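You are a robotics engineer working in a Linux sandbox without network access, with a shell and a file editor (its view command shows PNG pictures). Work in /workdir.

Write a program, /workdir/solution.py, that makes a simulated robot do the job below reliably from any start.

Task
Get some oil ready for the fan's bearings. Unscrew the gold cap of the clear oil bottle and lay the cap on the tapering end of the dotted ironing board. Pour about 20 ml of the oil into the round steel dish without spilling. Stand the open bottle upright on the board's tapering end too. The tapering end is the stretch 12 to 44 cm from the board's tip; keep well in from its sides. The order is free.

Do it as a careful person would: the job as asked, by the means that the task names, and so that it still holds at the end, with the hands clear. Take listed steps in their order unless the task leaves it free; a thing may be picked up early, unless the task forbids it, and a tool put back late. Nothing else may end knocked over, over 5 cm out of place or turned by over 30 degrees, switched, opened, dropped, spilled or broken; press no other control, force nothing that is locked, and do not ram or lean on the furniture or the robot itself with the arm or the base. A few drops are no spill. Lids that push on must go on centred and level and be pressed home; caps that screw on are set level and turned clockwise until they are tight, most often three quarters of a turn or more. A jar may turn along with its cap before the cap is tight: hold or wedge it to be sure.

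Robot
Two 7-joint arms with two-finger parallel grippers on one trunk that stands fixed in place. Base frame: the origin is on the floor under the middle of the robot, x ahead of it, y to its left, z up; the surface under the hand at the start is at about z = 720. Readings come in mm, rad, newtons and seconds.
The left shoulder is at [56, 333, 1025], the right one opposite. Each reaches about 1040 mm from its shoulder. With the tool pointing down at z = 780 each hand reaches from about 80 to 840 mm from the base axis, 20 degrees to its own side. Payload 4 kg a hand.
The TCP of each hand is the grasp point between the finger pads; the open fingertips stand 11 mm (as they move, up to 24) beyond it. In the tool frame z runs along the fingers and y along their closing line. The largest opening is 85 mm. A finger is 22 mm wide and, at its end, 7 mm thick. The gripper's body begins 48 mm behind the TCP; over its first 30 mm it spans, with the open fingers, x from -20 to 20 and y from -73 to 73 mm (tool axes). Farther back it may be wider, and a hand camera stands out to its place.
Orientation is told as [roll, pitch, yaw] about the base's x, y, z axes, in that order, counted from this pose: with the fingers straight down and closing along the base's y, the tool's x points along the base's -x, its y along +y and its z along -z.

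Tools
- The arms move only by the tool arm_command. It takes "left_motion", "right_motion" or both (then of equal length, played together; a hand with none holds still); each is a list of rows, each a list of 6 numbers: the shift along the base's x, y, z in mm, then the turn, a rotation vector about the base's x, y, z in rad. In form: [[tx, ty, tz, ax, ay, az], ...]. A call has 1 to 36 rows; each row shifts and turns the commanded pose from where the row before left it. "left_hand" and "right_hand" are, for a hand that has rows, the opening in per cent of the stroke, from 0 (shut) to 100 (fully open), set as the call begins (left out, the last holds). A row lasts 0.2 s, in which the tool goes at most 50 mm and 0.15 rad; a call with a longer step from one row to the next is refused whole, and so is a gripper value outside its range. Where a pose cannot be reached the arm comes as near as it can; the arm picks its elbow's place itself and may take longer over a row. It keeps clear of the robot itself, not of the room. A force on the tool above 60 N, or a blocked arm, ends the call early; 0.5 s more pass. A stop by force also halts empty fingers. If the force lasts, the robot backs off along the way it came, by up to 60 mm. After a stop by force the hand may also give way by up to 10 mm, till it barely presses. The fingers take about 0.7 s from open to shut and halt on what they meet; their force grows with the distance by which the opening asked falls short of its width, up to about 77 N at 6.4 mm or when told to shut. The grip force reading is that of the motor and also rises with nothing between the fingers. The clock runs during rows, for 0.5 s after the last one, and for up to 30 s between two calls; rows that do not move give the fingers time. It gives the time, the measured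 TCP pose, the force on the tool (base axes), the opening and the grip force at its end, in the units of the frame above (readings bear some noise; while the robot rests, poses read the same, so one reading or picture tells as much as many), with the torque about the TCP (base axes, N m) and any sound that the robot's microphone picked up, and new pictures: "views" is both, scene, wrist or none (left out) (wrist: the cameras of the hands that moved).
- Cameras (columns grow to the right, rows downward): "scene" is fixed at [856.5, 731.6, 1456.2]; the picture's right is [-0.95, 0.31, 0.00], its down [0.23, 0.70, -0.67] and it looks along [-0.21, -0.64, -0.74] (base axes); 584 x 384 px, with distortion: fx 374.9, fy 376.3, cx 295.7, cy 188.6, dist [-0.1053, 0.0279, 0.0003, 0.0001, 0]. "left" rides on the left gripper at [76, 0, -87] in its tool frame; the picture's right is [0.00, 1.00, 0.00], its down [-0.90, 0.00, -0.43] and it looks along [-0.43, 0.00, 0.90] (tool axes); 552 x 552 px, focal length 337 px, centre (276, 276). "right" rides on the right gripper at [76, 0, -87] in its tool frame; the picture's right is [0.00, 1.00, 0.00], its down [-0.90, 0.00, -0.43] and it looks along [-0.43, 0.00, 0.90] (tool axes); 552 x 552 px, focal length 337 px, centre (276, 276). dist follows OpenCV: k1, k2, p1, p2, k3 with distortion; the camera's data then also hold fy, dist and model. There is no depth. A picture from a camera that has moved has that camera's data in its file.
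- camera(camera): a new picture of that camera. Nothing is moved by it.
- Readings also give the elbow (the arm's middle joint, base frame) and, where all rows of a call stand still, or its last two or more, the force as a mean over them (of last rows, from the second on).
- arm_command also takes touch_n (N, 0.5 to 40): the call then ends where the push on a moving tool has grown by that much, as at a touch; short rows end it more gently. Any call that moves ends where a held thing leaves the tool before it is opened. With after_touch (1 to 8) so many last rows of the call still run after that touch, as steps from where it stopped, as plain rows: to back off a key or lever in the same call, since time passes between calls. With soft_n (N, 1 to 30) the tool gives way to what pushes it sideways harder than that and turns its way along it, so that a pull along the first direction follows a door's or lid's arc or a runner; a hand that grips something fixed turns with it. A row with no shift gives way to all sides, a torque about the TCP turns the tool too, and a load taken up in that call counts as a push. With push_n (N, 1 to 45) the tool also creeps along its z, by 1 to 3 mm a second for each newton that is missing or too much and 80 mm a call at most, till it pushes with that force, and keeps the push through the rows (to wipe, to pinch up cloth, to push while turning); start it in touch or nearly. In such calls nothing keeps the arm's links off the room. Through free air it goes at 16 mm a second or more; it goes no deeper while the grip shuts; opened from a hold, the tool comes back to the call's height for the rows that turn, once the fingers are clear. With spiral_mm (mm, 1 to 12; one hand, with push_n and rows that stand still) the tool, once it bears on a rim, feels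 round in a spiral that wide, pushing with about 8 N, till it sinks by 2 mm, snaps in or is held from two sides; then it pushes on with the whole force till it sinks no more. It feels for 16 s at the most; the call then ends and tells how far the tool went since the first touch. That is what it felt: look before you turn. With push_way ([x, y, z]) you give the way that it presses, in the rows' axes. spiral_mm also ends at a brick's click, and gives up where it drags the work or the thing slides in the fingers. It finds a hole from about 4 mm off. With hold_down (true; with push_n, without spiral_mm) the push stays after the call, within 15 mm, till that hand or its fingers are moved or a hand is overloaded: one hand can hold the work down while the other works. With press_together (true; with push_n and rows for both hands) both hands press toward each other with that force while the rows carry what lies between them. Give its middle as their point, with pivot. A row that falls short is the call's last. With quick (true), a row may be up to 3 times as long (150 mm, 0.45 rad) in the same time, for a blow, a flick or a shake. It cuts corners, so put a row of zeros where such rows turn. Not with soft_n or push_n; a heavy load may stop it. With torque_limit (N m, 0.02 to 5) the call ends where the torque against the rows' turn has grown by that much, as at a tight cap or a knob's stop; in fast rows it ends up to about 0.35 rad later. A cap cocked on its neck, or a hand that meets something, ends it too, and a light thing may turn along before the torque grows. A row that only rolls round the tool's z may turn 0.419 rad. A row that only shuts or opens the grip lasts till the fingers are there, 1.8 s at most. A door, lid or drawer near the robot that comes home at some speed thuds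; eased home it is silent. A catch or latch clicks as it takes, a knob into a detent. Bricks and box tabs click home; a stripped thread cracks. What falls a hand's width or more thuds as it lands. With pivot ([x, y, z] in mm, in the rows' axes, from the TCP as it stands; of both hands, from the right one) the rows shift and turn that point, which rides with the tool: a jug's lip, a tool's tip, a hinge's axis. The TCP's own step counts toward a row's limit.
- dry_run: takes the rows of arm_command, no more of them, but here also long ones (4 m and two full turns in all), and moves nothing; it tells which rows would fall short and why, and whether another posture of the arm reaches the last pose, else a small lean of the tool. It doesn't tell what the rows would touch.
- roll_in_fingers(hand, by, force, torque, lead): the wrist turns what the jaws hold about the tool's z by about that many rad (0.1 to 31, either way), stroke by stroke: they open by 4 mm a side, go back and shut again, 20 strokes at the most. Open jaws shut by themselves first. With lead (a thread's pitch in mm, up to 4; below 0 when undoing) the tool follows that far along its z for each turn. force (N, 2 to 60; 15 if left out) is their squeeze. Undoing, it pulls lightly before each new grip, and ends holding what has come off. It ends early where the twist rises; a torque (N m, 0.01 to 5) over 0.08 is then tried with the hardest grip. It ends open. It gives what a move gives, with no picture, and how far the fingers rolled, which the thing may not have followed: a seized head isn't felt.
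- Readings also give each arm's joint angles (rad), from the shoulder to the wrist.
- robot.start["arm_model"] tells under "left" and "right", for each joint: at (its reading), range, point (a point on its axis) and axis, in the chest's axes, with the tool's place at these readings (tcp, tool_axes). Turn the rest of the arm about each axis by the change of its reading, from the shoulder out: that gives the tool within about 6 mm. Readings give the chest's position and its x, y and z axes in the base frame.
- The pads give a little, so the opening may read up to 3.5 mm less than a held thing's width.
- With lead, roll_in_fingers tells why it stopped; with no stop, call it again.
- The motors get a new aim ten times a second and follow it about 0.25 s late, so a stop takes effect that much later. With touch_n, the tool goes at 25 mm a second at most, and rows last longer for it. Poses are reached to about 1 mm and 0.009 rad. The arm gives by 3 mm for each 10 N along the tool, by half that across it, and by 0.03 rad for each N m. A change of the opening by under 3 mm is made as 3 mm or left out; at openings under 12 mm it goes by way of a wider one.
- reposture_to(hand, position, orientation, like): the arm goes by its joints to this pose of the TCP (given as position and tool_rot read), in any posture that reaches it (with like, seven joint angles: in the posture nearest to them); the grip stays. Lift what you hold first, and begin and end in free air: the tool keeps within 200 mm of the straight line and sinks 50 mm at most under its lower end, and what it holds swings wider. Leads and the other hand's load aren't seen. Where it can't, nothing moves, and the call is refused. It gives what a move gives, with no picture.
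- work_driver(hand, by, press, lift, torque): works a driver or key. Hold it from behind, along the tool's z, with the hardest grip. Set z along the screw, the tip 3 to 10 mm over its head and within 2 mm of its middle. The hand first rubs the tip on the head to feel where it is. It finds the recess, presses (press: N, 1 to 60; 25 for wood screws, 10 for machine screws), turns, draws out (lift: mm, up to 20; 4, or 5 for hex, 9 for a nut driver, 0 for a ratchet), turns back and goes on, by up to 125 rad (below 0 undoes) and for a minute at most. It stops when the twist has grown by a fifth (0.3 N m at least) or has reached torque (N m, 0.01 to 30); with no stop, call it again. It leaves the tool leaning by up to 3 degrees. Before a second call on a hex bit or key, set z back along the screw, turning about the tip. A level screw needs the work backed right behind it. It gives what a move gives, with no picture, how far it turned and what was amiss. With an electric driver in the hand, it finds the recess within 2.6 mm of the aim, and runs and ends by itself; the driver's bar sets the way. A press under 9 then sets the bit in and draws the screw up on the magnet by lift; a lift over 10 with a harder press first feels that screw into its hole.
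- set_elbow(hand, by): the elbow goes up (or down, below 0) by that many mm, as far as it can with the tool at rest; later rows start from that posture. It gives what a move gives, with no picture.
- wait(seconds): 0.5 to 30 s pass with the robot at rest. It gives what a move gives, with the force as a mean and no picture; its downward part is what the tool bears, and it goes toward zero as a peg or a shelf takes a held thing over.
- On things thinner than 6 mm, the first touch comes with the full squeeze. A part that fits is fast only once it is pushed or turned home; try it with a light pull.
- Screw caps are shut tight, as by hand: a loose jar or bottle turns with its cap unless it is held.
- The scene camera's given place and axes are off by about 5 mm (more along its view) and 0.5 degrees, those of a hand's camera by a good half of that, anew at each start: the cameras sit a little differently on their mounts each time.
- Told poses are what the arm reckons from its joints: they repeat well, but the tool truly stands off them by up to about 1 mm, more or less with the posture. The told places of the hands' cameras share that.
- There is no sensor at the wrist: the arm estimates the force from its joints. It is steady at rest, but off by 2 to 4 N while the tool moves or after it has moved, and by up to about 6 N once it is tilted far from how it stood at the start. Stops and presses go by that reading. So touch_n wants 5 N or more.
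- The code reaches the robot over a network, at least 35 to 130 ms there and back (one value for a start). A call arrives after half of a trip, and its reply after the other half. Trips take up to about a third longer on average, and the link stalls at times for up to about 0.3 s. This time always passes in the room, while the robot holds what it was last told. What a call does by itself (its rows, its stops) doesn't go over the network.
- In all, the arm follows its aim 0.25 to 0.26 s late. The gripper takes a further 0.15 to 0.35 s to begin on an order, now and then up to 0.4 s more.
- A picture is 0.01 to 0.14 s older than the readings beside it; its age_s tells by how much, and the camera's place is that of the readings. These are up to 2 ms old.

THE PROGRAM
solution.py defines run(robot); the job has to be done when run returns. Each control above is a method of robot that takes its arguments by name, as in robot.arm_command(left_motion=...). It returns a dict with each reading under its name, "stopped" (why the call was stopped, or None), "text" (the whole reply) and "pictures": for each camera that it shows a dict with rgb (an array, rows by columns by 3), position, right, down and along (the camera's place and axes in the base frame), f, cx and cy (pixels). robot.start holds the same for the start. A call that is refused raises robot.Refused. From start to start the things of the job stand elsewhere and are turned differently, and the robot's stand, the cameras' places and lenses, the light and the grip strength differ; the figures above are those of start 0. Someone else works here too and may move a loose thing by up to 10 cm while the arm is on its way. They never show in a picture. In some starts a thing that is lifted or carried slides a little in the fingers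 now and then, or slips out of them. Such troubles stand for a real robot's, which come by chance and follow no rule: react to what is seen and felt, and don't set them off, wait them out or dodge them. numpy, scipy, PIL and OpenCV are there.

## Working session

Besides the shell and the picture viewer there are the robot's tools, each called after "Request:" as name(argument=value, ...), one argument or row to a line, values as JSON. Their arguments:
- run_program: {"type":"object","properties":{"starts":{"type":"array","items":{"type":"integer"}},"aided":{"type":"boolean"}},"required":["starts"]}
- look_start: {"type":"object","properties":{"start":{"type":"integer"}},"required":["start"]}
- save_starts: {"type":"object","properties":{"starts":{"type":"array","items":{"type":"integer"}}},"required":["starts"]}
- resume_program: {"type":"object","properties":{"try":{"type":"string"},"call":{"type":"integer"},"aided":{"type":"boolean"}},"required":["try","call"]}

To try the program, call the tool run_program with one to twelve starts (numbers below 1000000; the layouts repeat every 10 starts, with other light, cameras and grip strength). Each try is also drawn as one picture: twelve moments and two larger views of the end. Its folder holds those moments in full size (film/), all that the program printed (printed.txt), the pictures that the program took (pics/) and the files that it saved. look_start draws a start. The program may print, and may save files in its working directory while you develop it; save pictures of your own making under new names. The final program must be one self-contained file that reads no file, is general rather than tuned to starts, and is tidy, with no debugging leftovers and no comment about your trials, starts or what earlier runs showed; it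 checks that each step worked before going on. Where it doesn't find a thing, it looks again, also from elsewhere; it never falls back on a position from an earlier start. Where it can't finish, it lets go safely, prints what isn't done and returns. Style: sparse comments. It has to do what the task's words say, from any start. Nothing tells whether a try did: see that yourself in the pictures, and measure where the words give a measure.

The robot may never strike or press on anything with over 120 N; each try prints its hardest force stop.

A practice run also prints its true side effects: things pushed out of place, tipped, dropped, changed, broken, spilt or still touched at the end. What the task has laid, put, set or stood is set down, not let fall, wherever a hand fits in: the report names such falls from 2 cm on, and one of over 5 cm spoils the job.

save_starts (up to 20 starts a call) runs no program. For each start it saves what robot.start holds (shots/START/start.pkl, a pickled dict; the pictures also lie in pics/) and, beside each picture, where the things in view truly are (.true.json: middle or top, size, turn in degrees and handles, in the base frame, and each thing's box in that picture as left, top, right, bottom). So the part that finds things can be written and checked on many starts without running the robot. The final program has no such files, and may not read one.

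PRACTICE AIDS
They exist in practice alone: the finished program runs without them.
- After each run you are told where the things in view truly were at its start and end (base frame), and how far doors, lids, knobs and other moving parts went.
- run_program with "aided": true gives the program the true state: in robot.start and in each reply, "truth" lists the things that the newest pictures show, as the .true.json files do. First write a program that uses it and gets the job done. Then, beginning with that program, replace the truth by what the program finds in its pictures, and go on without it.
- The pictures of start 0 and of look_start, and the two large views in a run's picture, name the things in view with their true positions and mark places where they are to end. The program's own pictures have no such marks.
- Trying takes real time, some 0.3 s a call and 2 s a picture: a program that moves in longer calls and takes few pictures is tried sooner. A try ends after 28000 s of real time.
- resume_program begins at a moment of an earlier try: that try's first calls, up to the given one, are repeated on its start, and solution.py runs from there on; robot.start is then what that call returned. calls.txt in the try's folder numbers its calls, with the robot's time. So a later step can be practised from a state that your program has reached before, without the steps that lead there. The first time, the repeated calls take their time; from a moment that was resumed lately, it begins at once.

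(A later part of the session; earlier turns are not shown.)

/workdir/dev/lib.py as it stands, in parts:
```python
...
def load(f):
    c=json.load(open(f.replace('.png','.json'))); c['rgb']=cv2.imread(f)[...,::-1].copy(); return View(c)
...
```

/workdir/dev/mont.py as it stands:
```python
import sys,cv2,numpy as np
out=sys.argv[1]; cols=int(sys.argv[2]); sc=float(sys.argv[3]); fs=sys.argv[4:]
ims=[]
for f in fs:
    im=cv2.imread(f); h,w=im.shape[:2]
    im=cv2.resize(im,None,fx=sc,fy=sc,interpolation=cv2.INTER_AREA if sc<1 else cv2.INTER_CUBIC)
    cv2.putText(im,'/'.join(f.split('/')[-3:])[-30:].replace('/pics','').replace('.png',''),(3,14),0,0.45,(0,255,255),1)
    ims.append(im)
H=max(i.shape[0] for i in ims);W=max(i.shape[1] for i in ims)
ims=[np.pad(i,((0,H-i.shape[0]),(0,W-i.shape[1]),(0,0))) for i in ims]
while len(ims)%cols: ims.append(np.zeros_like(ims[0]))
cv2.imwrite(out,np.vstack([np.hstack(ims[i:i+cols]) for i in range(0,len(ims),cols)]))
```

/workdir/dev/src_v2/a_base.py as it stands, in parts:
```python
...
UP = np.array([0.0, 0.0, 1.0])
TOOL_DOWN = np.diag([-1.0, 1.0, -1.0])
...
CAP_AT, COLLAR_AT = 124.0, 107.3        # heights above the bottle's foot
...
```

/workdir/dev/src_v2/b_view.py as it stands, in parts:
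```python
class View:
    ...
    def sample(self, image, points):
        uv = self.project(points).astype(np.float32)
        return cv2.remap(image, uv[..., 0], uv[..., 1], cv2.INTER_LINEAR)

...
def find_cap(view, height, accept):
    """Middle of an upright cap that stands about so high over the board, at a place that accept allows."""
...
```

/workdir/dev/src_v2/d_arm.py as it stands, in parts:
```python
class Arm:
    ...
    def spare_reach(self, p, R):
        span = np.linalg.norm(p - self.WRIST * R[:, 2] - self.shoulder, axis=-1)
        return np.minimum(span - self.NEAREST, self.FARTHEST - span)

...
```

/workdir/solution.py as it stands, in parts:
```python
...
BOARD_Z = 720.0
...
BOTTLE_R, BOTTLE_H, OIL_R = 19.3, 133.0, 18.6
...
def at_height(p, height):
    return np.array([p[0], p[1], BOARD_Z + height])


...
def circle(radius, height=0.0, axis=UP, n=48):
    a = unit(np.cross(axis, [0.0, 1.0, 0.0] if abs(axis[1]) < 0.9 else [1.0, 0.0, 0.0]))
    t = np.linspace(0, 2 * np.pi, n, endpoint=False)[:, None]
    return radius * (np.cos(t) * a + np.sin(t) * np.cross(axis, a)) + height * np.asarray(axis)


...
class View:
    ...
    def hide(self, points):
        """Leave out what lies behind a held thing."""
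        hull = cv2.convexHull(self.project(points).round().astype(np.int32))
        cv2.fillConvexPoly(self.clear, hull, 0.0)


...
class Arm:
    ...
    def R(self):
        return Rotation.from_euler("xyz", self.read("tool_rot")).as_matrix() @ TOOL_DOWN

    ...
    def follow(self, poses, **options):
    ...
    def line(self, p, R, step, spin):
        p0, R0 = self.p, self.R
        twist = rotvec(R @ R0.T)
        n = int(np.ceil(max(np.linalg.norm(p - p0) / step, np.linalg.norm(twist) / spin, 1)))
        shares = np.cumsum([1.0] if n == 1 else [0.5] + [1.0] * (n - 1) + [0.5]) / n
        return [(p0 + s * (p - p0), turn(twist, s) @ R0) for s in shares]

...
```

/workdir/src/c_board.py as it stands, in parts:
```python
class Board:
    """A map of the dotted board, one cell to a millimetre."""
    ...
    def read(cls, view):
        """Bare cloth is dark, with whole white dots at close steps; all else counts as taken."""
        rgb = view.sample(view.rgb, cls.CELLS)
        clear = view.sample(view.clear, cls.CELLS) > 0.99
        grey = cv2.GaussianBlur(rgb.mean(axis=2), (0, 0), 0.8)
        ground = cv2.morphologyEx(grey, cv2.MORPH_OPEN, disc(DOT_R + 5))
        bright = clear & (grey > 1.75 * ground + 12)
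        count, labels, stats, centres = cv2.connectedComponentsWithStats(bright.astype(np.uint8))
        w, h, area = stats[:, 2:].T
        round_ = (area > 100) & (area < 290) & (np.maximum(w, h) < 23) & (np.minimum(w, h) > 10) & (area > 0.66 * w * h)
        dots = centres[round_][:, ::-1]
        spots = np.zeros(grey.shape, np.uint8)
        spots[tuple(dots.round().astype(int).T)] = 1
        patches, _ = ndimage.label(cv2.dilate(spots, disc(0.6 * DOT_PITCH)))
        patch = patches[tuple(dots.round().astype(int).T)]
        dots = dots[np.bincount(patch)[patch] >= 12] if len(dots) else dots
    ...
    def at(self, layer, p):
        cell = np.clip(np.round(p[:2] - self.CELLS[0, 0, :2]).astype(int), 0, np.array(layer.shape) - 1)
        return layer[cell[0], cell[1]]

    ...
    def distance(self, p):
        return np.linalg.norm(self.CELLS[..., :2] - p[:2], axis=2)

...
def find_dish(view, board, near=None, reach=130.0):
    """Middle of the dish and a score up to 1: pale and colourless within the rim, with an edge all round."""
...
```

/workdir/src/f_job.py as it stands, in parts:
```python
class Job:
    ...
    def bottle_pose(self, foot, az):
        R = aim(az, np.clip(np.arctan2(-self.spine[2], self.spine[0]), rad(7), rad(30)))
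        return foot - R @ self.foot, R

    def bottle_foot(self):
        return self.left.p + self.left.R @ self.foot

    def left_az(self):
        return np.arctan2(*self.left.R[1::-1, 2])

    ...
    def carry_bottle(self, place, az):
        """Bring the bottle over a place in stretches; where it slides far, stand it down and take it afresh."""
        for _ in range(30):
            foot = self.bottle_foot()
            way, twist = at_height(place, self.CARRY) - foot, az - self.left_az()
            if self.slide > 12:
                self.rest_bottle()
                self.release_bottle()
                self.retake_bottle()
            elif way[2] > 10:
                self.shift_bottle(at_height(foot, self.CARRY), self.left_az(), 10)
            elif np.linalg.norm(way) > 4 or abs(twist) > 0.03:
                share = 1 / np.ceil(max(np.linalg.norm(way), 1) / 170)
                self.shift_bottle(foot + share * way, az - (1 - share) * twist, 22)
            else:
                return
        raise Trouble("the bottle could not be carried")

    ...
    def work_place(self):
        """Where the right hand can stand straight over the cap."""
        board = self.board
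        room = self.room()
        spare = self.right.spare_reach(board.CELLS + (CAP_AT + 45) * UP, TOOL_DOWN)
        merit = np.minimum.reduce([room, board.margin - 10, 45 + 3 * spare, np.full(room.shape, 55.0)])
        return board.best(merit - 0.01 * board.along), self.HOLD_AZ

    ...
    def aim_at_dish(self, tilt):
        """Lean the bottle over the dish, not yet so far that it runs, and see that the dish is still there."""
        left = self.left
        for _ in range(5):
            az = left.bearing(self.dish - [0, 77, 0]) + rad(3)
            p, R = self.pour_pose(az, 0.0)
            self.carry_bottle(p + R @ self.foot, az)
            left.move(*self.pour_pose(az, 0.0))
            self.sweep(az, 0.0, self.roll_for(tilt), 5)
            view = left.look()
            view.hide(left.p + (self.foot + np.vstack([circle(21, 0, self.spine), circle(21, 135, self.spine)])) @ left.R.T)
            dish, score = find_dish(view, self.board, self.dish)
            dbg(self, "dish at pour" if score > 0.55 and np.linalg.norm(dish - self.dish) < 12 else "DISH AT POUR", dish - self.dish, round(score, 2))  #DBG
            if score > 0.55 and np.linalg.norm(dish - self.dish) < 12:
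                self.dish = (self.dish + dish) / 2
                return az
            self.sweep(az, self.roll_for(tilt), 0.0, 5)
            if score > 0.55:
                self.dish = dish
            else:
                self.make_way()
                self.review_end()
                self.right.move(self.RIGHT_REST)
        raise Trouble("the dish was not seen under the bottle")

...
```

```bash
cd /workdir
python - <<'EOF'
def sub(path, old, new, n=1):
    s = open(path).read()
    assert s.count(old) == n, (path, old, s.count(old))
    open(path, "w").write(s.replace(old, new))
J = "src/f_job.py"
sub("src/c_board.py", "count, labels, stats, centres =", "_, _, stats, centres =")
sub(J, """            foot = self.bottle_foot()
            left.follow(left.line(*self.bottle_pose(at_height(foot, max(foot[2] - BOARD_Z, 4)), self.left_az()), 10, 0.05))
""", """            foot = self.bottle_foot()
            foot[2] = max(foot[2], BOARD_Z + 4)
            left.follow(left.line(*self.bottle_pose(foot, self.left_az()), 10, 0.05))
""")
sub(J, """            view.hide(left.p + (self.foot + np.vstack([circle(21, 0, self.spine), circle(21, 135, self.spine)])) @ left.R.T)
""", """            ends = [circle(BOTTLE_R + 2, height, left.R @ self.spine) for height in (0, BOTTLE_H + 2)]
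            view.hide(self.bottle_foot() + np.vstack(ends))
""")
EOF
dev/build.sh final; cp solution.py dev/final_v1.py
```

```text
1094 solution.py
```

Request:
run_program(
  starts=[60,61,62,63,64,65,66,67,68,69],
)

```text
start 60: the program ran to its end; ended at 225 s after 118 calls; force stops 0; side effects: none; picture: runs/020_start60/film.png
truly, at the start (base frame, mm): oil bottle middle [932.0, 9.0, 786.0], turned 148.0 degrees; ironing board nose top [845.0, 290.0, 720.0], turned -90.0 degrees; steel parts dish middle [908.0, 239.0, 733.0], turned -128.0 degrees; fan motor middle [303.0, 541.0, 1073.0], turned to -0.0 degrees (shut -42.0, open 42.0); tilt neck middle [271.0, 517.0, 996.0], turned to 25.0 degrees (shut 0.0, open 25.0); speed dial middle [313.0, 486.0, 861.0], turned to 0.0 degrees (shut 0.0, open 135.0); motor cover middle [247.0, 499.0, 1106.0], turned -53.0 degrees; cross-head screwdriver middle [782.0, 321.0, 733.0], turned 76.0 degrees; fan cord middle [357.0, 542.0, 749.0]; fan column middle [284.0, 525.0, 772.0], slid to -0.0 (shut -100.0, open 150.0)
truly, at the end (base frame, mm): oil bottle middle [855.0, 349.0, 786.0], turned 166.0 degrees; ironing board nose top [845.0, 290.0, 720.0], turned -90.0 degrees; steel parts dish middle [908.0, 239.0, 733.0], turned -128.0 degrees; cross-head screwdriver middle [782.0, 321.0, 733.0], turned 76.0 degrees; oil bottle cap middle [809.0, 171.0, 732.0], turned 36.0 degrees; cover screw middle [847.0, 133.0, 723.0], turned -80.0 degrees; cover screw middle [853.0, 122.0, 723.0], turned -73.0 degrees; grease tin lid middle [790.0, 95.0, 737.0], turned -90.0 degrees; grease tin middle [790.0, 95.0, 730.0], turned -90.0 degrees; cover screw middle [856.0, 111.0, 723.0],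 turned -65.0 degrees; small oil cup middle [520.0, -450.0, 734.0], turned -90.0 degrees; fan propeller middle [889.0, -311.0, 756.0], turned -40.0 degrees; front guard middle [888.0, -295.0, 756.0], turned -90.0 degrees; rim ring middle [885.0, -290.0, 727.0], turned -90.0 degrees; pink rag middle [769.0, 26.0, 722.0], its own corners [[694.0, 15.0, 720.0], [745.0, -42.0, 721.0], [835.0, 40.0, 720.0], [801.0, 91.0, 720.0]], 100% lying open; grease brush middle [484.0, -550.0, 724.0], turned -90.0 degrees
truly, parts that move: fan motor turns from -42 (shut) to 42 (open) degrees: -0 at the start, -0 to -0 on the way, -0 at the end; tilt neck turns from 0 (shut) to 25 (open) degrees: 25 at the start, 25 to 25 on the way, 25 at the end; speed dial turns from 0 (shut) to 135 (open) degrees: 0 at the start, 0 to 0 on the way, 0 at the end; fan column slides from -100 (shut) to 150 (open) mm: -0 at the start, -0 to -0 on the way, -0 at the end; rim ring clip turns from 0 (shut) to 80 (open) degrees: 80 at the start, 80 to 80 on the way, 80 at the end; door bolt slides from 0 (shut) to 34 (open) mm: 0 at the start, 0 to 0 on the way, 0 at the end
Poured 18.8 ml

start 61: the program ran to its end; ended at 222 s after 122 calls; force stops 0; side effects: none; picture: runs/020_start61/film.png
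truly, at the start (base frame, mm): oil bottle middle [1001.0, 38.0, 786.0], turned 32.0 degrees; ironing board nose top [845.0, 240.0, 720.0], turned -90.0 degrees; steel parts dish middle [918.0, 313.0, 733.0], turned -96.0 degrees; swing knob middle [353.0, 528.0, 1118.0], slid to 0.0 (shut 0.0, open 9.0); fan motor middle [303.0, 491.0, 1073.0], turned to -0.0 degrees (shut -42.0, open 42.0); speed dial middle [313.0, 436.0, 861.0], turned to 0.0 degrees (shut 0.0, open 135.0); fan cord middle [357.0, 492.0, 749.0]; fan column middle [284.0, 475.0, 772.0], slid to -0.0 (shut -100.0, open 150.0); fan plug middle [308.0, 563.0, 761.0], turned -160.0 degrees
truly, at the end (base frame, mm): oil bottle middle [855.0, 193.0, 786.0], turned 38.0 degrees; ironing board nose top [845.0, 240.0, 720.0], turned -90.0 degrees; steel parts dish middle [918.0, 313.0, 733.0], turned -96.0 degrees; cross-head screwdriver middle [782.0, 271.0, 733.0], turned 76.0 degrees; oil bottle cap middle [806.0, 121.0, 732.0], turned -86.0 degrees; grease tin lid middle [790.0, 45.0, 737.0], turned -90.0 degrees; cover screw middle [847.0, 83.0, 723.0], turned -80.0 degrees; grease tin middle [790.0, 45.0, 730.0], turned -90.0 degrees; cover screw middle [853.0, 72.0, 723.0], turned -73.0 degrees; cover screw middle [856.0, 61.0, 723.0], turned -65.0 degrees; pink rag middle [769.0, -24.0, 722.0], its own corners [[694.0, -35.0, 720.0], [745.0, -92.0, 721.0], [835.0, -10.0, 720.0], [801.0, 41.0, 720.0]], 100% lying open; rim ring clip middle [644.0, -466.0, 727.0], turned to 80.0 degrees (shut 0.0, open 80.0); small oil cup middle [520.0, -500.0, 734.0], turned -90.0 degrees; fan propeller middle [889.0, -361.0, 756.0], turned -40.0 degrees; front guard middle [888.0, -345.0, 756.0], turned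 -90.0 degrees; rim ring middle [885.0, -340.0, 727.0], turned -90.0 degrees
truly, parts that move: swing knob slides from 0 (shut) to 9 (open) mm: 0 at the start, 0 to 0 on the way, 0 at the end; fan motor turns from -42 (shut) to 42 (open) degrees: -0 at the start, -0 to -0 on the way, -0 at the end; speed dial turns from 0 (shut) to 135 (open) degrees: 0 at the start, 0 to 0 on the way, 0 at the end; fan column slides from -100 (shut) to 150 (open) mm: -0 at the start, -0 to -0 on the way, -0 at the end; rim ring clip turns from 0 (shut) to 80 (open) degrees: 80 at the start, 80 to 80 on the way, 80 at the end; door bolt slides from 0 (shut) to 34 (open) mm: 0 at the start, 0 to 0 on the way, 0 at the end
Poured 21.4 ml

start 62: the program ran to its end; ended at 228 s after 126 calls; force stops 0; side effects: none; picture: runs/020_start62/film.png
truly, at the start (base frame, mm): oil bottle middle [1003.0, 49.0, 786.0], turned 160.0 degrees; ironing board nose top [845.0, 240.0, 720.0], turned -90.0 degrees; steel parts dish middle [919.0, 191.0, 733.0], turned -22.0 degrees; speed dial middle [313.0, 436.0, 861.0], turned to 0.0 degrees (shut 0.0, open 135.0); fan cord middle [357.0, 492.0, 749.0]; fan column middle [284.0, 475.0, 772.0], slid to -0.0 (shut -100.0, open 150.0); pink rag middle [769.0, -24.0, 722.0], its own corners [[694.0, -35.0, 720.0], [745.0, -92.0, 721.0], [835.0, -10.0, 720.0], [801.0, 41.0, 720.0]], 100% lying open; rim ring clip middle [644.0, -466.0, 727.0], turned to 80.0 degrees (shut 0.0, open 80.0); small oil cup middle [520.0, -500.0, 734.0], turned -90.0 degrees; grease tin lid middle [790.0, 45.0, 737.0], turned -90.0 degrees; grease tin middle [790.0, 45.0, 730.0], turned -90.0 degrees; cross-head screwdriver middle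 [782.0, 271.0, 733.0], turned 76.0 degrees
truly, at the end (base frame, mm): oil bottle middle [854.0, 306.0, 786.0], turned 163.0 degrees; ironing board nose top [845.0, 240.0, 720.0], turned -90.0 degrees; steel parts dish middle [919.0, 191.0, 733.0], turned -22.0 degrees; cross-head screwdriver middle [782.0, 271.0, 733.0], turned 76.0 degrees; oil bottle cap middle [805.0, 122.0, 732.0], turned 34.0 degrees; cover screw middle [847.0, 83.0, 723.0], turned -80.0 degrees; cover screw middle [853.0, 72.0, 723.0], turned -73.0 degrees; grease tin lid middle [790.0, 45.0, 737.0], turned -90.0 degrees; grease tin middle [790.0, 45.0, 730.0], turned -90.0 degrees; cover screw middle [856.0, 61.0, 723.0], turned -65.0 degrees; small oil cup middle [520.0, -500.0, 734.0], turned -90.0 degrees; fan propeller middle [889.0, -361.0, 756.0], turned -40.0 degrees; pink rag middle [769.0, -24.0, 722.0], its own corners [[694.0, -35.0, 720.0], [745.0, -92.0, 721.0], [835.0, -10.0, 720.0], [801.0, 41.0, 720.0]], 100% lying open; front guard middle [888.0, -345.0, 756.0], turned -90.0 degrees; rim ring middle [885.0, -340.0, 727.0], turned -90.0 degrees
truly, parts that move: speed dial turns from 0 (shut) to 135 (open) degrees: 0 at the start, 0 to 0 on the way, 0 at the end; fan column slides from -100 (shut) to 150 (open) mm: -0 at the start, -0 to -0 on the way, -0 at the end; rim ring clip turns from 0 (shut) to 80 (open) degrees: 80 at the start, 80 to 80 on the way, 80 at the end; door bolt slides from 0 (shut) to 34 (open) mm: 0 at the start, 0 to 0 on the way, 0 at the end
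Poured 20.3 ml

start 63: the program ran to its end; ended at 231 s after 120 calls; force stops 0; side effects: none; picture: runs/020_start63/film.png
truly, at the start (base frame, mm): oil bottle middle [682.0, 112.0, 786.0], turned 139.0 degrees; ironing board nose top [845.0, 240.0, 720.0], turned -90.0 degrees; steel parts dish middle [932.0, 220.0, 733.0], turned 115.0 degrees; speed dial middle [313.0, 436.0, 861.0], turned to 0.0 degrees (shut 0.0, open 135.0); fan motor middle [303.0, 491.0, 1073.0], turned to -0.0 degrees (shut -42.0, open 42.0); swing knob middle [353.0, 528.0, 1118.0], slid to 0.0 (shut 0.0, open 9.0); tilt neck middle [271.0, 467.0, 996.0], turned to 25.0 degrees (shut 0.0, open 25.0); motor cover middle [247.0, 449.0, 1106.0], turned -53.0 degrees; fan cord middle [357.0, 492.0, 749.0]; oil bottle cap middle [682.0, 112.0, 844.0], turned 139.0 degrees; fan column middle [284.0, 475.0, 772.0], slid to -0.0 (shut -100.0, open 150.0); fan plug middle [308.0, 563.0, 761.0], turned -160.0 degrees; cross-head screwdriver middle [782.0, 271.0, 733.0], turned 76.0 degrees
truly, at the end (base frame, mm): oil bottle middle [856.0, 308.0, 786.0], turned 132.0 degrees; ironing board nose top [845.0, 240.0, 720.0], turned -90.0 degrees; steel parts dish middle [932.0, 220.0, 733.0], turned 115.0 degrees; cross-head screwdriver middle [782.0, 271.0, 733.0], turned 76.0 degrees; oil bottle cap middle [802.0, 124.0, 732.0], turned 0.0 degrees; cover screw middle [847.0, 83.0, 723.0], turned -80.0 degrees; cover screw middle [853.0, 72.0, 723.0], turned -73.0 degrees; grease tin lid middle [790.0, 45.0, 737.0], turned -90.0 degrees; grease tin middle [790.0, 45.0, 730.0], turned -90.0 degrees; cover screw middle [856.0, 61.0, 723.0], turned -65.0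 degrees; small oil cup middle [520.0, -500.0, 734.0], turned -90.0 degrees; fan propeller middle [889.0, -361.0, 756.0], turned -40.0 degrees; pink rag middle [769.0, -24.0, 722.0], its own corners [[694.0, -35.0, 720.0], [745.0, -92.0, 721.0], [835.0, -10.0, 720.0], [801.0, 41.0, 720.0]], 100% lying open; front guard middle [888.0, -345.0, 756.0], turned -90.0 degrees; rim ring middle [885.0, -340.0, 727.0], turned -90.0 degrees
truly, parts that move: speed dial turns from 0 (shut) to 135 (open) degrees: 0 at the start, 0 to 0 on the way, 0 at the end; fan motor turns from -42 (shut) to 42 (open) degrees: -0 at the start, -0 to -0 on the way, -0 at the end; swing knob slides from 0 (shut) to 9 (open) mm: 0 at the start, 0 to 0 on the way, 0 at the end; tilt neck turns from 0 (shut) to 25 (open) degrees: 25 at the start, 25 to 25 on the way, 25 at the end; fan column slides from -100 (shut) to 150 (open) mm: -0 at the start, -0 to -0 on the way, -0 at the end; rim ring clip turns from 0 (shut) to 80 (open) degrees: 80 at the start, 80 to 80 on the way, 80 at the end; door bolt slides from 0 (shut) to 34 (open) mm: 0 at the start, 0 to 0 on the way, 0 at the end
Poured 20.2 ml

start 64: the program ran to its end; ended at 225 s after 120 calls; force stops 0; side effects: none; picture: runs/020_start64/film.png
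truly, at the start (base frame, mm): oil bottle middle [777.0, 168.0, 786.0], turned -129.0 degrees; ironing board nose top [845.0, 290.0, 720.0], turned -90.0 degrees; steel parts dish middle [900.0, 355.0, 733.0], turned 76.0 degrees; swing knob middle [353.0, 578.0, 1118.0], slid to 0.0 (shut 0.0, open 9.0); fan motor middle [303.0, 541.0, 1073.0], turned to -0.0 degrees (shut -42.0, open 42.0); speed dial middle [313.0, 486.0, 861.0], turned to 0.0 degrees (shut 0.0, open 135.0); tilt neck middle [271.0, 517.0, 996.0], turned to 25.0 degrees (shut 0.0, open 25.0); fan cord middle [357.0, 542.0, 749.0]; motor cover middle [247.0, 499.0, 1106.0], turned -53.0 degrees; fan column middle [284.0, 525.0, 772.0], slid to -0.0 (shut -100.0, open 150.0); fan plug middle [308.0, 613.0, 761.0], turned -160.0 degrees; motor shaft middle [225.0, 482.0, 1119.0], turned to -0.0 degrees (shut 0.0, open 360.0); cross-head screwdriver middle [782.0, 321.0, 733.0], turned 76.0 degrees
truly, at the end (base frame, mm): oil bottle middle [863.0, 244.0, 786.0], turned -114.0 degrees; ironing board nose top [845.0, 290.0, 720.0], turned -90.0 degrees; steel parts dish middle [900.0, 355.0, 733.0], turned 76.0 degrees; cross-head screwdriver middle [782.0, 321.0, 733.0], turned 76.0 degrees; oil bottle cap middle [812.0, 179.0, 732.0], turned 113.0 degrees; grease tin lid middle [790.0, 95.0, 737.0], turned -90.0 degrees; cover screw middle [847.0, 133.0, 723.0], turned -80.0 degrees; cover screw middle [853.0, 122.0, 723.0], turned -73.0 degrees; grease tin middle [790.0, 95.0, 730.0], turned -90.0 degrees; cover screw middle [856.0, 111.0, 723.0], turned -65.0 degrees; pink rag middle [769.0, 26.0, 722.0], its own corners [[694.0, 15.0, 720.0], [745.0, -42.0, 721.0], [835.0, 40.0, 720.0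], [801.0, 91.0, 720.0]], 100% lying open; small oil cup middle [520.0, -450.0, 734.0], turned -90.0 degrees; fan propeller middle [889.0, -311.0, 756.0], turned -40.0 degrees; front guard middle [888.0, -295.0, 756.0], turned -90.0 degrees; rim ring middle [885.0, -290.0, 727.0], turned -90.0 degrees
truly, parts that move: swing knob slides from 0 (shut) to 9 (open) mm: 0 at the start, 0 to 0 on the way, 0 at the end; fan motor turns from -42 (shut) to 42 (open) degrees: -0 at the start, -0 to -0 on the way, -0 at the end; speed dial turns from 0 (shut) to 135 (open) degrees: 0 at the start, 0 to 0 on the way, 0 at the end; tilt neck turns from 0 (shut) to 25 (open) degrees: 25 at the start, 25 to 25 on the way, 25 at the end; fan column slides from -100 (shut) to 150 (open) mm: -0 at the start, -0 to -0 on the way, -0 at the end; motor shaft turns from 0 (shut) to 360 (open) degrees: -0 at the start, -0 to -0 on the way, -0 at the end; rim ring clip turns from 0 (shut) to 80 (open) degrees: 80 at the start, 80 to 80 on the way, 80 at the end; door bolt slides from 0 (shut) to 34 (open) mm: 0 at the start, 0 to 0 on the way, 0 at the end
Poured 20.8 ml

start 65: the program ran to its end; ended at 272 s after 161 calls; force stops 0; side effects: none; picture: runs/020_start65/film.png
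truly, at the start (base frame, mm): oil bottle middle [1001.0, 44.0, 786.0], turned -96.0 degrees; ironing board nose top [845.0, 240.0, 720.0], turned -90.0 degrees; steel parts dish middle [909.0, 286.0, 733.0], turned -18.0 degrees; fan motor middle [303.0, 491.0, 1073.0], turned to -0.0 degrees (shut -42.0, open 42.0); tilt neck middle [271.0, 467.0, 996.0], turned to 25.0 degrees (shut 0.0, open 25.0); speed dial middle [313.0, 436.0, 861.0], turned to 0.0 degrees (shut 0.0, open 135.0); swing knob middle [353.0, 528.0, 1118.0], slid to 0.0 (shut 0.0, open 9.0); fan cord middle [357.0, 492.0, 749.0]; fan column middle [283.0, 475.0, 772.0], slid to -0.0 (shut -100.0, open 150.0); cross-head screwdriver middle [782.0, 271.0, 733.0], turned 76.0 degrees; fan plug middle [308.0, 563.0, 761.0], turned -160.0 degrees
truly, at the end (base frame, mm): oil bottle middle [866.0, 177.0, 786.0], turned -86.0 degrees; ironing board nose top [845.0, 240.0, 720.0], turned -90.0 degrees; steel parts dish middle [909.0, 286.0, 733.0], turned -18.0 degrees; cross-head screwdriver middle [782.0, 271.0, 733.0], turned 76.0 degrees; oil bottle cap middle [803.0, 123.0, 732.0], turned 154.0 degrees; grease tin lid middle [790.0, 45.0, 737.0], turned -90.0 degrees; cover screw middle [847.0, 83.0, 723.0], turned -80.0 degrees; grease tin middle [790.0, 45.0, 730.0], turned -90.0 degrees; cover screw middle [853.0, 72.0, 723.0], turned -73.0 degrees; cover screw middle [856.0, 61.0, 723.0], turned -65.0 degrees; pink rag middle [769.0, -24.0, 722.0], its own corners [[694.0, -35.0, 720.0], [745.0, -92.0, 721.0], [835.0, -10.0, 720.0], [801.0, 41.0, 720.0]], 100% lying open; small oil cup middle [520.0, -500.0, 734.0], turned -90.0 degrees; fan propeller middle [889.0, -361.0, 756.0],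 turned -40.0 degrees; front guard middle [888.0, -345.0, 756.0], turned -90.0 degrees; rim ring middle [885.0, -340.0, 727.0], turned -90.0 degrees; toy lizard middle [1228.0, 176.0, 902.0], turned -76.0 degrees
truly, parts that move: fan motor turns from -42 (shut) to 42 (open) degrees: -0 at the start, -0 to -0 on the way, -0 at the end; tilt neck turns from 0 (shut) to 25 (open) degrees: 25 at the start, 25 to 25 on the way, 25 at the end; speed dial turns from 0 (shut) to 135 (open) degrees: 0 at the start, 0 to 0 on the way, 0 at the end; swing knob slides from 0 (shut) to 9 (open) mm: 0 at the start, 0 to 0 on the way, 0 at the end; fan column slides from -100 (shut) to 150 (open) mm: -0 at the start, -0 to -0 on the way, -0 at the end; rim ring clip turns from 0 (shut) to 80 (open) degrees: 80 at the start, 80 to 80 on the way, 80 at the end; door bolt slides from 0 (shut) to 34 (open) mm: 0 at the start, 0 to 0 on the way, 0 at the end
Poured 19.9 ml

start 66: the program ran to its end; ended at 233 s after 122 calls; force stops 0; side effects: none; picture: runs/020_start66/film.png
truly, at the start (base frame, mm): oil bottle middle [873.0, 1.0, 786.0], turned -17.0 degrees; ironing board nose top [845.0, 240.0, 720.0], turned -90.0 degrees; steel parts dish middle [935.0, 146.0, 733.0], turned 113.0 degrees; fan motor middle [303.0, 491.0, 1073.0], turned to -0.0 degrees (shut -42.0, open 42.0); swing knob middle [353.0, 528.0, 1118.0], slid to 0.0 (shut 0.0, open 9.0); motor cover middle [247.0, 449.0, 1106.0], turned -53.0 degrees; tilt neck middle [271.0, 467.0, 996.0], turned to 25.0 degrees (shut 0.0, open 25.0); motor shaft middle [225.0, 432.0, 1119.0], turned to -0.0 degrees (shut 0.0, open 360.0); speed dial middle [313.0, 436.0, 861.0], turned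 to 0.0 degrees (shut 0.0, open 135.0); fan column middle [284.0, 475.0, 772.0], slid to -0.0 (shut -100.0, open 150.0); fan cord middle [357.0, 492.0, 749.0]; fan plug middle [308.0, 563.0, 761.0], turned -160.0 degrees
truly, at the end (base frame, mm): oil bottle middle [857.0, 243.0, 786.0], turned 7.0 degrees; ironing board nose top [845.0, 240.0, 720.0], turned -90.0 degrees; steel parts dish middle [935.0, 146.0, 733.0], turned 113.0 degrees; cross-head screwdriver middle [782.0, 271.0, 733.0], turned 76.0 degrees; oil bottle cap middle [814.0, 126.0, 732.0], turned -128.0 degrees; cover screw middle [847.0, 83.0, 723.0], turned -80.0 degrees; grease tin lid middle [790.0, 45.0, 737.0], turned -90.0 degrees; cover screw middle [853.0, 72.0, 723.0], turned -73.0 degrees; grease tin middle [790.0, 45.0, 730.0], turned -90.0 degrees; cover screw middle [856.0, 61.0, 723.0], turned -65.0 degrees; pink rag middle [769.0, -24.0, 722.0], its own corners [[694.0, -35.0, 720.0], [745.0, -92.0, 721.0], [835.0, -10.0, 720.0], [801.0, 41.0, 720.0]], 100% lying open; small oil cup middle [520.0, -500.0, 734.0], turned -90.0 degrees; fan propeller middle [889.0, -361.0, 756.0], turned -40.0 degrees; front guard middle [888.0, -345.0, 756.0], turned -90.0 degrees; rim ring middle [885.0, -340.0, 727.0], turned -90.0 degrees
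truly, parts that move: fan motor turns from -42 (shut) to 42 (open) degrees: -0 at the start, -0 to -0 on the way, -0 at the end; swing knob slides from 0 (shut) to 9 (open) mm: 0 at the start, 0 to 0 on the way, 0 at the end; tilt neck turns from 0 (shut) to 25 (open) degrees: 25 at the start, 25 to 25 on the way, 25 at the end; motor shaft turns from 0 (shut) to 360 (open) degrees: -0 at the start, -0 to -0 on the way, -0 at the end; speed dial turns from 0 (shut) to 135 (open) degrees: 0 at the start, 0 to 0 on the way, 0 at the end; fan column slides from -100 (shut) to 150 (open) mm: -0 at the start, -0 to -0 on the way, -0 at the end; rim ring clip turns from 0 (shut) to 80 (open) degrees: 80 at the start, 80 to 80 on the way, 80 at the end; door bolt slides from 0 (shut) to 34 (open) mm: 0 at the start, 0 to 0 on the way, 0 at the end
Poured 20.0 ml

start 67: the program ran to its end; ended at 227 s after 120 calls; force stops 0; side effects: none; picture: runs/020_start67/film.png
truly, at the start (base frame, mm): oil bottle middle [723.0, 127.0, 786.0], turned 50.0 degrees; ironing board nose top [845.0, 240.0, 720.0], turned -90.0 degrees; steel parts dish middle [914.0, 293.0, 733.0], turned 122.0 degrees; speed dial middle [313.0, 436.0, 861.0], turned to 0.0 degrees (shut 0.0, open 135.0); oil bottle cap middle [723.0, 127.0, 844.0], turned 50.0 degrees; fan cord middle [357.0, 492.0, 749.0]; cross-head screwdriver middle [782.0, 271.0, 733.0], turned 76.0 degrees; fan column middle [284.0, 475.0, 772.0], slid to -0.0 (shut -100.0, open 150.0); fan plug middle [308.0, 563.0, 761.0], turned -160.0 degrees
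truly, at the end (base frame, mm): oil bottle middle [864.0, 190.0, 786.0], turned 37.0 degrees; ironing board nose top [845.0, 240.0, 720.0], turned -90.0 degrees; steel parts dish middle [914.0, 293.0, 733.0], turned 122.0 degrees; cross-head screwdriver middle [782.0, 271.0, 733.0], turned 76.0 degrees; oil bottle cap middle [813.0, 127.0, 732.0], turned -87.0 degrees; cover screw middle [847.0, 83.0, 723.0], turned -80.0 degrees; grease tin lid middle [790.0, 45.0, 737.0], turned -90.0 degrees; cover screw middle [853.0, 72.0, 723.0], turned -73.0 degrees; grease tin middle [790.0, 45.0, 730.0], turned -90.0 degrees; cover screw middle [856.0, 61.0, 723.0], turned -65.0 degrees; pink rag middle [769.0, -24.0, 722.0], its own corners [[694.0, -35.0, 720.0], [745.0, -92.0, 721.0], [835.0, -10.0, 720.0], [801.0, 41.0, 720.0]], 100% lying open; small oil cup middle [520.0, -500.0, 734.0], turned -90.0 degrees; fan propeller middle [889.0, -361.0, 756.0], turned -40.0 degrees; front guard middle [888.0, -345.0, 756.0], turned -90.0 degrees; rim ring middle [885.0, -340.0, 727.0], turned -90.0 degrees; toy lizard middle [1228.0, 176.0, 902.0], turned -76.0 degrees
truly, parts that move: speed dial turns from 0 (shut) to 135 (open) degrees: 0 at the start, 0 to 0 on the way, 0 at the end; fan column slides from -100 (shut) to 150 (open) mm: -0 at the start, -0 to -0 on the way, -0 at the end; rim ring clip turns from 0 (shut) to 80 (open) degrees: 80 at the start, 80 to 80 on the way, 80 at the end; door bolt slides from 0 (shut) to 34 (open) mm: 0 at the start, 0 to 0 on the way, 0 at the end
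Poured 19.8 ml

start 68: the simulator could not run this start; take another

start 69: the program ran to its end; ended at 236 s after 123 calls; force stops 0; side effects: front guard was pushed out of place; picture: runs/020_start69/film.png
truly, at the start (base frame, mm): oil bottle middle [919.0, 6.0, 786.0], turned -13.0 degrees; ironing board nose top [845.0, 240.0, 720.0], turned -90.0 degrees; steel parts dish middle [938.0, 161.0, 733.0], turned -138.0 degrees; fan motor middle [303.0, 491.0, 1073.0], turned to -0.0 degrees (shut -42.0, open 42.0); swing knob middle [353.0, 528.0, 1118.0], slid to 0.0 (shut 0.0, open 9.0); speed dial middle [313.0, 436.0, 861.0], turned to 0.0 degrees (shut 0.0, open 135.0); motor cover middle [247.0, 449.0, 1106.0], turned -53.0 degrees; motor shaft middle [225.0, 432.0, 1119.0], turned to -0.0 degrees (shut 0.0, open 360.0); fan cord middle [357.0, 492.0, 749.0]; fan column middle [284.0, 475.0, 772.0], slid to -0.0 (shut -100.0, open 150.0); cross-head screwdriver middle [782.0, 271.0, 733.0], turned 76.0 degrees; fan plug middle [308.0, 563.0, 761.0], turned -160.0 degrees
truly, at the end (base frame, mm): oil bottle middle [857.0, 249.0, 786.0], turned 12.0 degrees; ironing board nose top [845.0, 240.0, 720.0], turned -90.0 degrees; steel parts dish middle [938.0, 161.0, 733.0], turned -138.0 degrees; cross-head screwdriver middle [782.0, 271.0, 733.0], turned 76.0 degrees; oil bottle cap middle [805.0, 120.0, 732.0], turned -139.0 degrees; cover screw middle [847.0, 83.0, 723.0], turned -80.0 degrees; grease tin lid middle [790.0, 45.0, 737.0], turned -90.0 degrees; cover screw middle [853.0, 72.0, 723.0], turned -73.0 degrees; grease tin middle [790.0, 45.0, 730.0], turned -90.0 degrees; cover screw middle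 [856.0, 61.0, 723.0], turned -65.0 degrees; pink rag middle [769.0, -24.0, 722.0], its own corners [[694.0, -35.0, 720.0], [745.0, -92.0, 721.0], [835.0, -10.0, 720.0], [801.0, 41.0, 720.0]], 100% lying open; small oil cup middle [520.0, -500.0, 734.0], turned -90.0 degrees; rim ring middle [887.0, -344.0, 727.0], turned -90.0 degrees; fan propeller middle [918.0, -448.0, 759.0], turned -9.0 degrees; front guard middle [909.0, -436.0, 758.0], turned -59.0 degrees
truly, parts that move: fan motor turns from -42 (shut) to 42 (open) degrees: -0 at the start, -0 to -0 on the way, -0 at the end; swing knob slides from 0 (shut) to 9 (open) mm: 0 at the start, 0 to 0 on the way, 0 at the end; speed dial turns from 0 (shut) to 135 (open) degrees: 0 at the start, 0 to 0 on the way, 0 at the end; motor shaft turns from 0 (shut) to 360 (open) degrees: -0 at the start, -0 to -0 on the way, -0 at the end; fan column slides from -100 (shut) to 150 (open) mm: -0 at the start, -0 to -0 on the way, -0 at the end; rim ring clip turns from 0 (shut) to 80 (open) degrees: 80 at the start, 80 to 80 on the way, 80 at the end; door bolt slides from 0 (shut) to 34 (open) mm: 0 at the start, 0 to 0 on the way, 0 at the end
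Poured 22.3 ml
```

View /workdir/runs/020_start69/film.png

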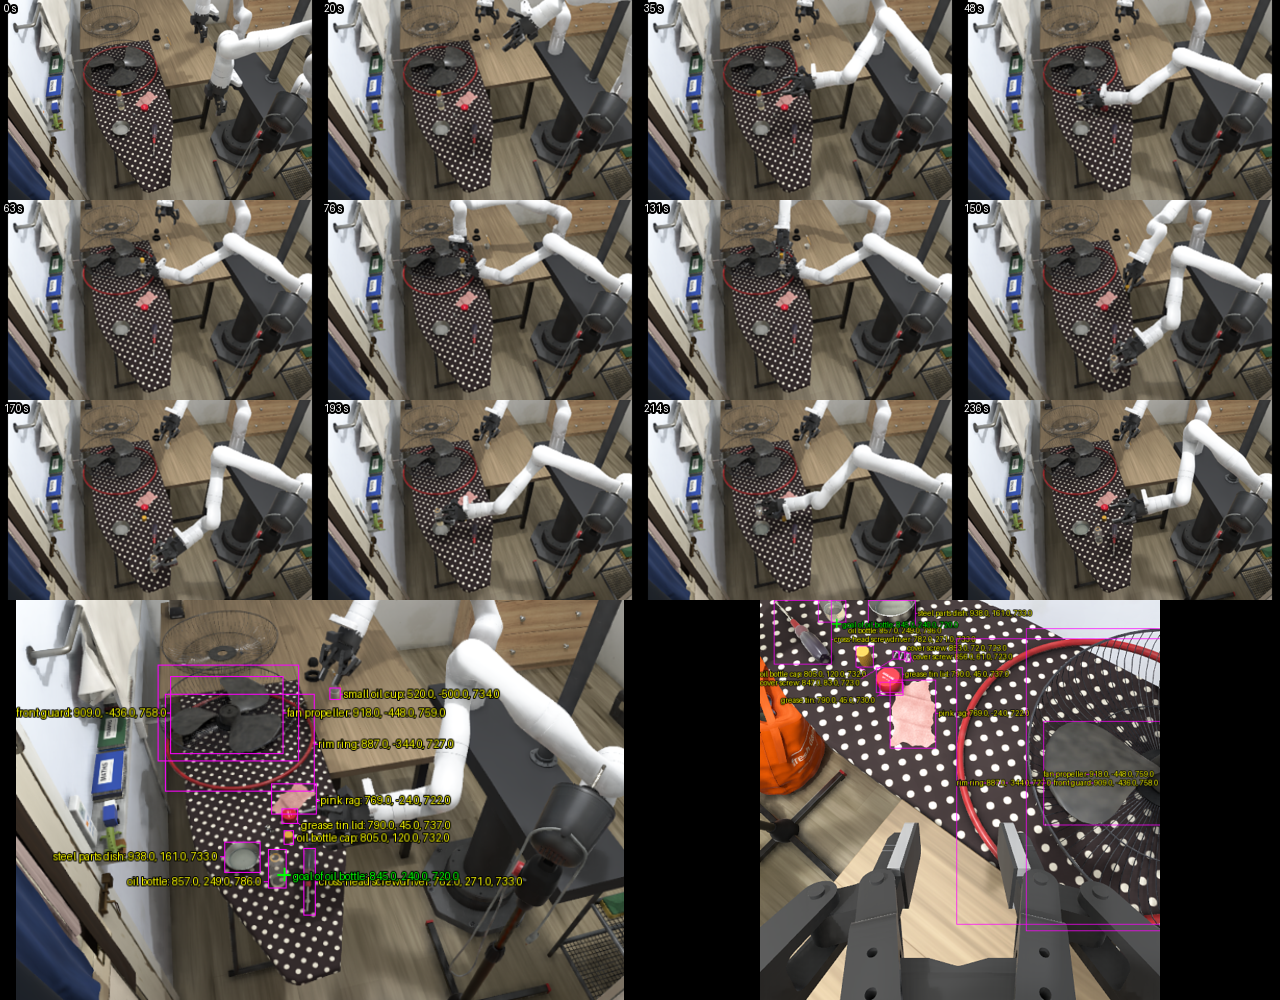

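```bash
cd /workdir/runs/020_start69; cut -c1-200 calls.txt | head -130; ls film pics | head -80
```

```text
1 2.8 s arm_command
2 9.9 s reposture_to
3 11.7 s reposture_to
4 19.7 s reposture_to
5 22.9 s reposture_to
6 23.0 s camera
7 25.4 s arm_command
8 25.5 s camera
9 34.9 s reposture_to
10 35.0 s camera
11 36.3 s arm_command
12 37.8 s arm_command
13 37.9 s camera
14 39.6 s arm_command
15 39.7 s camera
16 41.6 s arm_command
17 41.6 s camera
18 43.0 s arm_command
19 43.1 s camera
20 44.4 s arm_command
21 44.5 s camera
22 46.0 s arm_command
23 46.1 s camera
24 47.9 s arm_command
25 48.0 s camera
26 50.7 s arm_command
27 50.8 s camera
28 53.2 s arm_command
29 53.3 s camera
30 56.1 s arm_command
31 56.2 s camera
32 57.3 s arm_command
33 62.7 s arm_command
34 64.2 s arm_command
35 64.3 s camera
36 66.8 s arm_command
37 68.5 s arm_command
38 68.6 s camera
39 72.7 s arm_command
40 72.8 s camera
41 75.6 s arm_command
42 75.7 s camera
43 76.7 s arm_command
44 78.0 s arm_command
45 79.6 s arm_command
46 114.6 s roll_in_fingers
47 116.8 s arm_command
48 118.0 s arm_command
49 119.4 s arm_command
50 119.5 s camera
51 123.6 s arm_command
52 126.1 s arm_command
53 127.9 s arm_command
54 129.3 s arm_command
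55 131.1 s arm_command
56 132.7 s arm_command
57 132.8 s camera
58 134.6 s arm_command
59 134.7 s camera
60 136.9 s arm_command
61 137.0 s camera
62 139.2 s arm_command
63 139.3 s camera
64 141.7 s arm_command
65 141.7 s camera
66 144.0 s arm_command
67 144.0 s camera
68 146.3 s arm_command
69 146.3 s camera
70 150.4 s arm_command
71 150.4 s camera
72 154.4 s arm_command
73 155.6 s arm_command
74 160.1 s arm_command
75 161.3 s arm_command
76 162.9 s arm_command
77 164.9 s arm_command
78 165.0 s camera
79 167.1 s arm_command
80 170.5 s arm_command
81 172.6 s arm_command
82 172.7 s camera
83 174.5 s arm_command
84 174.6 s camera
85 175.5 s arm_command
86 182.1 s arm_command
87 182.2 s camera
88 183.4 s arm_command
89 184.6 s arm_command
90 184.7 s camera
91 184.8 s camera
92 185.7 s arm_command
93 187.6 s arm_command
94 187.7 s camera
95 189.5 s arm_command
96 189.6 s camera
97 191.6 s arm_command
98 191.7 s camera
99 192.5 s arm_command
100 196.2 s arm_command
101 196.2 s camera
102 198.0 s arm_command
103 203.1 s arm_command
104 204.3 s arm_command
105 209.9 s wait
106 212.3 s arm_command
107 213.8 s wait
108 217.4 s arm_command
109 217.5 s camera
110 219.9 s arm_command
111 220.0 s camera
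112 220.8 s arm_command
113 227.0 s arm_command
114 227.1 s camera
115 228.3 s arm_command
116 229.5 s arm_command
117 229.6 s camera
118 229.7 s camera
119 230.9 s arm_command
120 232.7 s arm_command
121 232.8 s camera
122 234.2 s arm_command
123 235.9 s arm_command
film:
00_0s.png
01_20s.png
02_35s.png
03_48s.png
04_63s.png
05_76s.png
06_131s.png
07_150s.png
08_170s.png
09_193s.png
10_214s.png
11_236s.png

pics:
000_left.json
000_left.png
000_right.json
000_right.png
000_scene.json
000_scene.png
008_left.json
008_left.png
011_left.json
011_left.png
014_left.json
014_left.png
017_left.json
017_left.png
019_left.json
019_left.png
022_left.json
022_left.png
024_left.json
024_left.png
026_left.json
026_left.png
028_left.json
028_left.png
031_left.json
031_left.png
033_left.json
033_left.png
036_left.json
036_left.png
038_left.json
038_left.png
043_left.json
043_left.png
047_right.json
047_right.png
049_right.json
049_right.png
052_right.json
052_right.png
061_left.json
061_left.png
070_left.json
070_left.png
072_left.json
072_left.png
074_left.json
074_left.png
077_left.json
077_left.png
079_left.json
079_left.png
081_left.json
081_left.png
083_left.json
083_left.png
086_right.json
086_right.png
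094_right.json
094_right.png
099_left.json
099_left.png
101_left.json
101_left.png
105_left.json
```

```bash
cd /workdir; cat dev/lib.py | head -60; python dev/mont.py /tmp/m.png 3 0.8 runs/020_start69/pics/{008,011,014,033,036,043}_left.png
```

```text
import glob,json,cv2,numpy as np
for _f in sorted(glob.glob('/workdir/src/[a-z]_*.py')): exec(compile(open(_f).read(),_f,'exec'))
def load(f):
    c=json.load(open(f.replace('.png','.json'))); c['rgb']=cv2.imread(f)[...,::-1].copy(); return View(c)
def truth(s):
    return {t['name']:t for t in json.load(open(f'/workdir/shots/{s%10}/pics/000_scene.true.json'))['things']}
np.set_printoptions(precision=1,suppress=True,linewidth=200)
_C=np.array([[0,1,0],[-0.9,0,-0.43],[-0.43,0,0.9]]); _C/=np.linalg.norm(_C,axis=1)[:,None]
def tool(v):
    R=v.axes.T@_C
    return v.position-R@[76,0,-87],R
```

View /tmp/m.png

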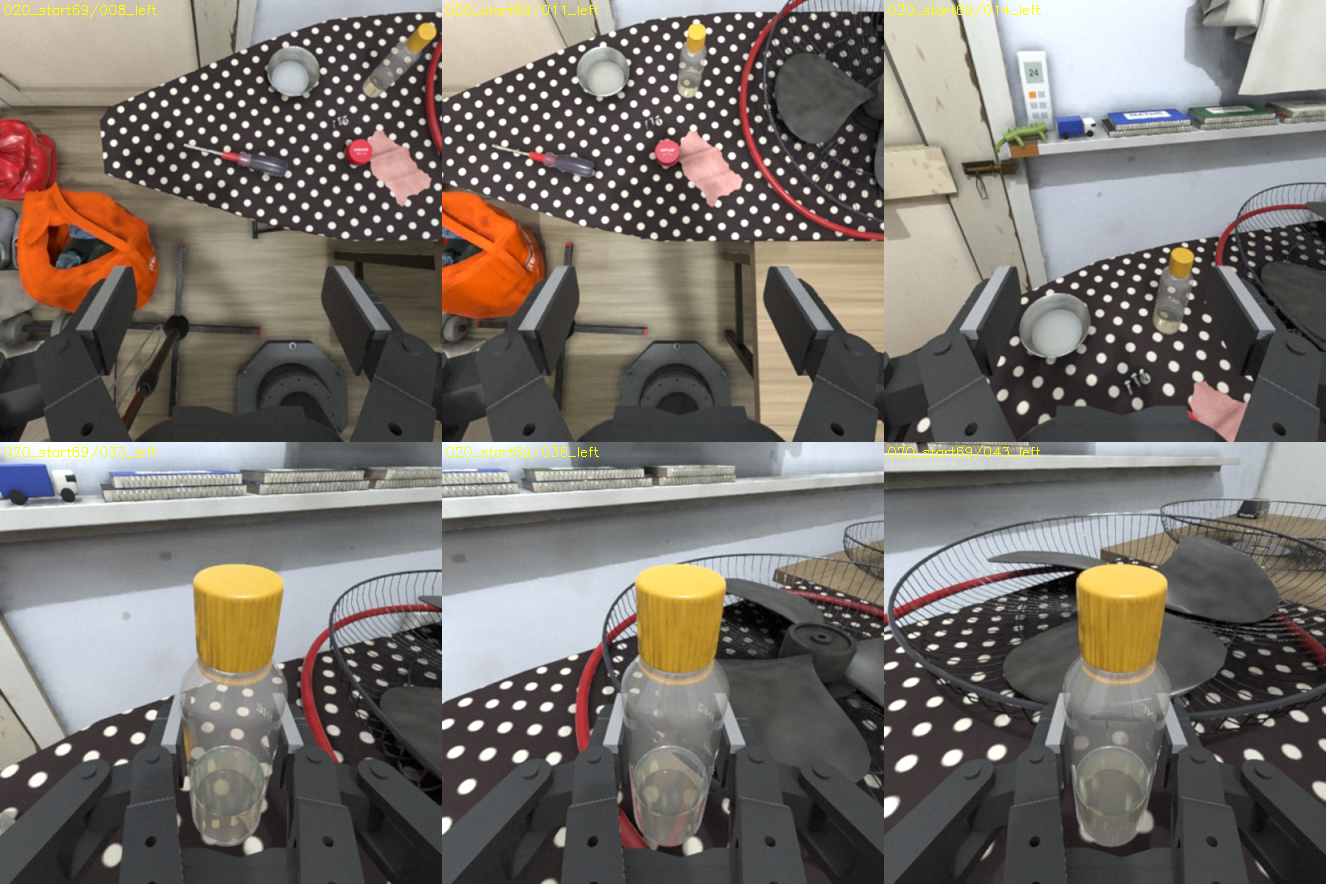

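```bash
cd /workdir; cat > /tmp/wp.py <<'EOF'
import sys,pickle
exec(open('/workdir/dev/lib.py').read())
class Fake:
    def __init__(s):
        s.start=pickle.load(open('/workdir/shots/9/start.pkl','rb')); s.Refused=Exception
def job_for(d):
    fs=sorted(glob.glob(d+'/pics/*_left.png'))[1:3]
    views=[load(f) for f in fs]
    j=Job(Fake()); j.board=Board(views)
    j.dish,sc=max((find_dish(v,j.board) for v in views),key=lambda f:f[1])
    caps=[c for c in (find_cap(v,CAP_AT,j.board.holds) for v in views) if c is not None]
    return j,views,caps
if __name__=='__main__':
    ims=[]
    for d in sys.argv[1:]:
        j,views,caps=job_for(d)
        b=j.board
        b.free|=b.distance(caps[-1])<35
        room=j.room(); spare=j.right.spare_reach(b.CELLS+(CAP_AT+45)*UP,TOOL_DOWN)
        merit=np.minimum.reduce([room,b.margin-10,45+3*spare,np.full(room.shape,55.)])
        p,_=j.work_place(); print(d,p,b.at(merit,p),b.at(b.along,p),b.tip)
        rgb=views[1].sample(views[1].rgb,b.CELLS).copy()
        rgb[b.free]=rgb[b.free]*0.6+[0,90,0]
        rgb[merit>25]=rgb[merit>25]*0.5+[0,0,128]
        im=rgb.astype('u1').copy()
        cv2.circle(im,(int(p[1]+450),int(p[0]-450)),19,(255,255,0),2)
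        ims.append(im[150:680][::-1,::-1,::-1])
    cv2.imwrite('/tmp/m.png',np.vstack(ims))
EOF
python /tmp/wp.py runs/020_start69 runs/020_start66
```

```text
runs/020_start69 [ 748. -244.  720.] 55.0 741.3788050584814 [813.  503.3 720. ]
runs/020_start66 [ 690. -117.  720.] 46.615447998046875 615.9259027735559 [817.3 508.4 720. ]
```

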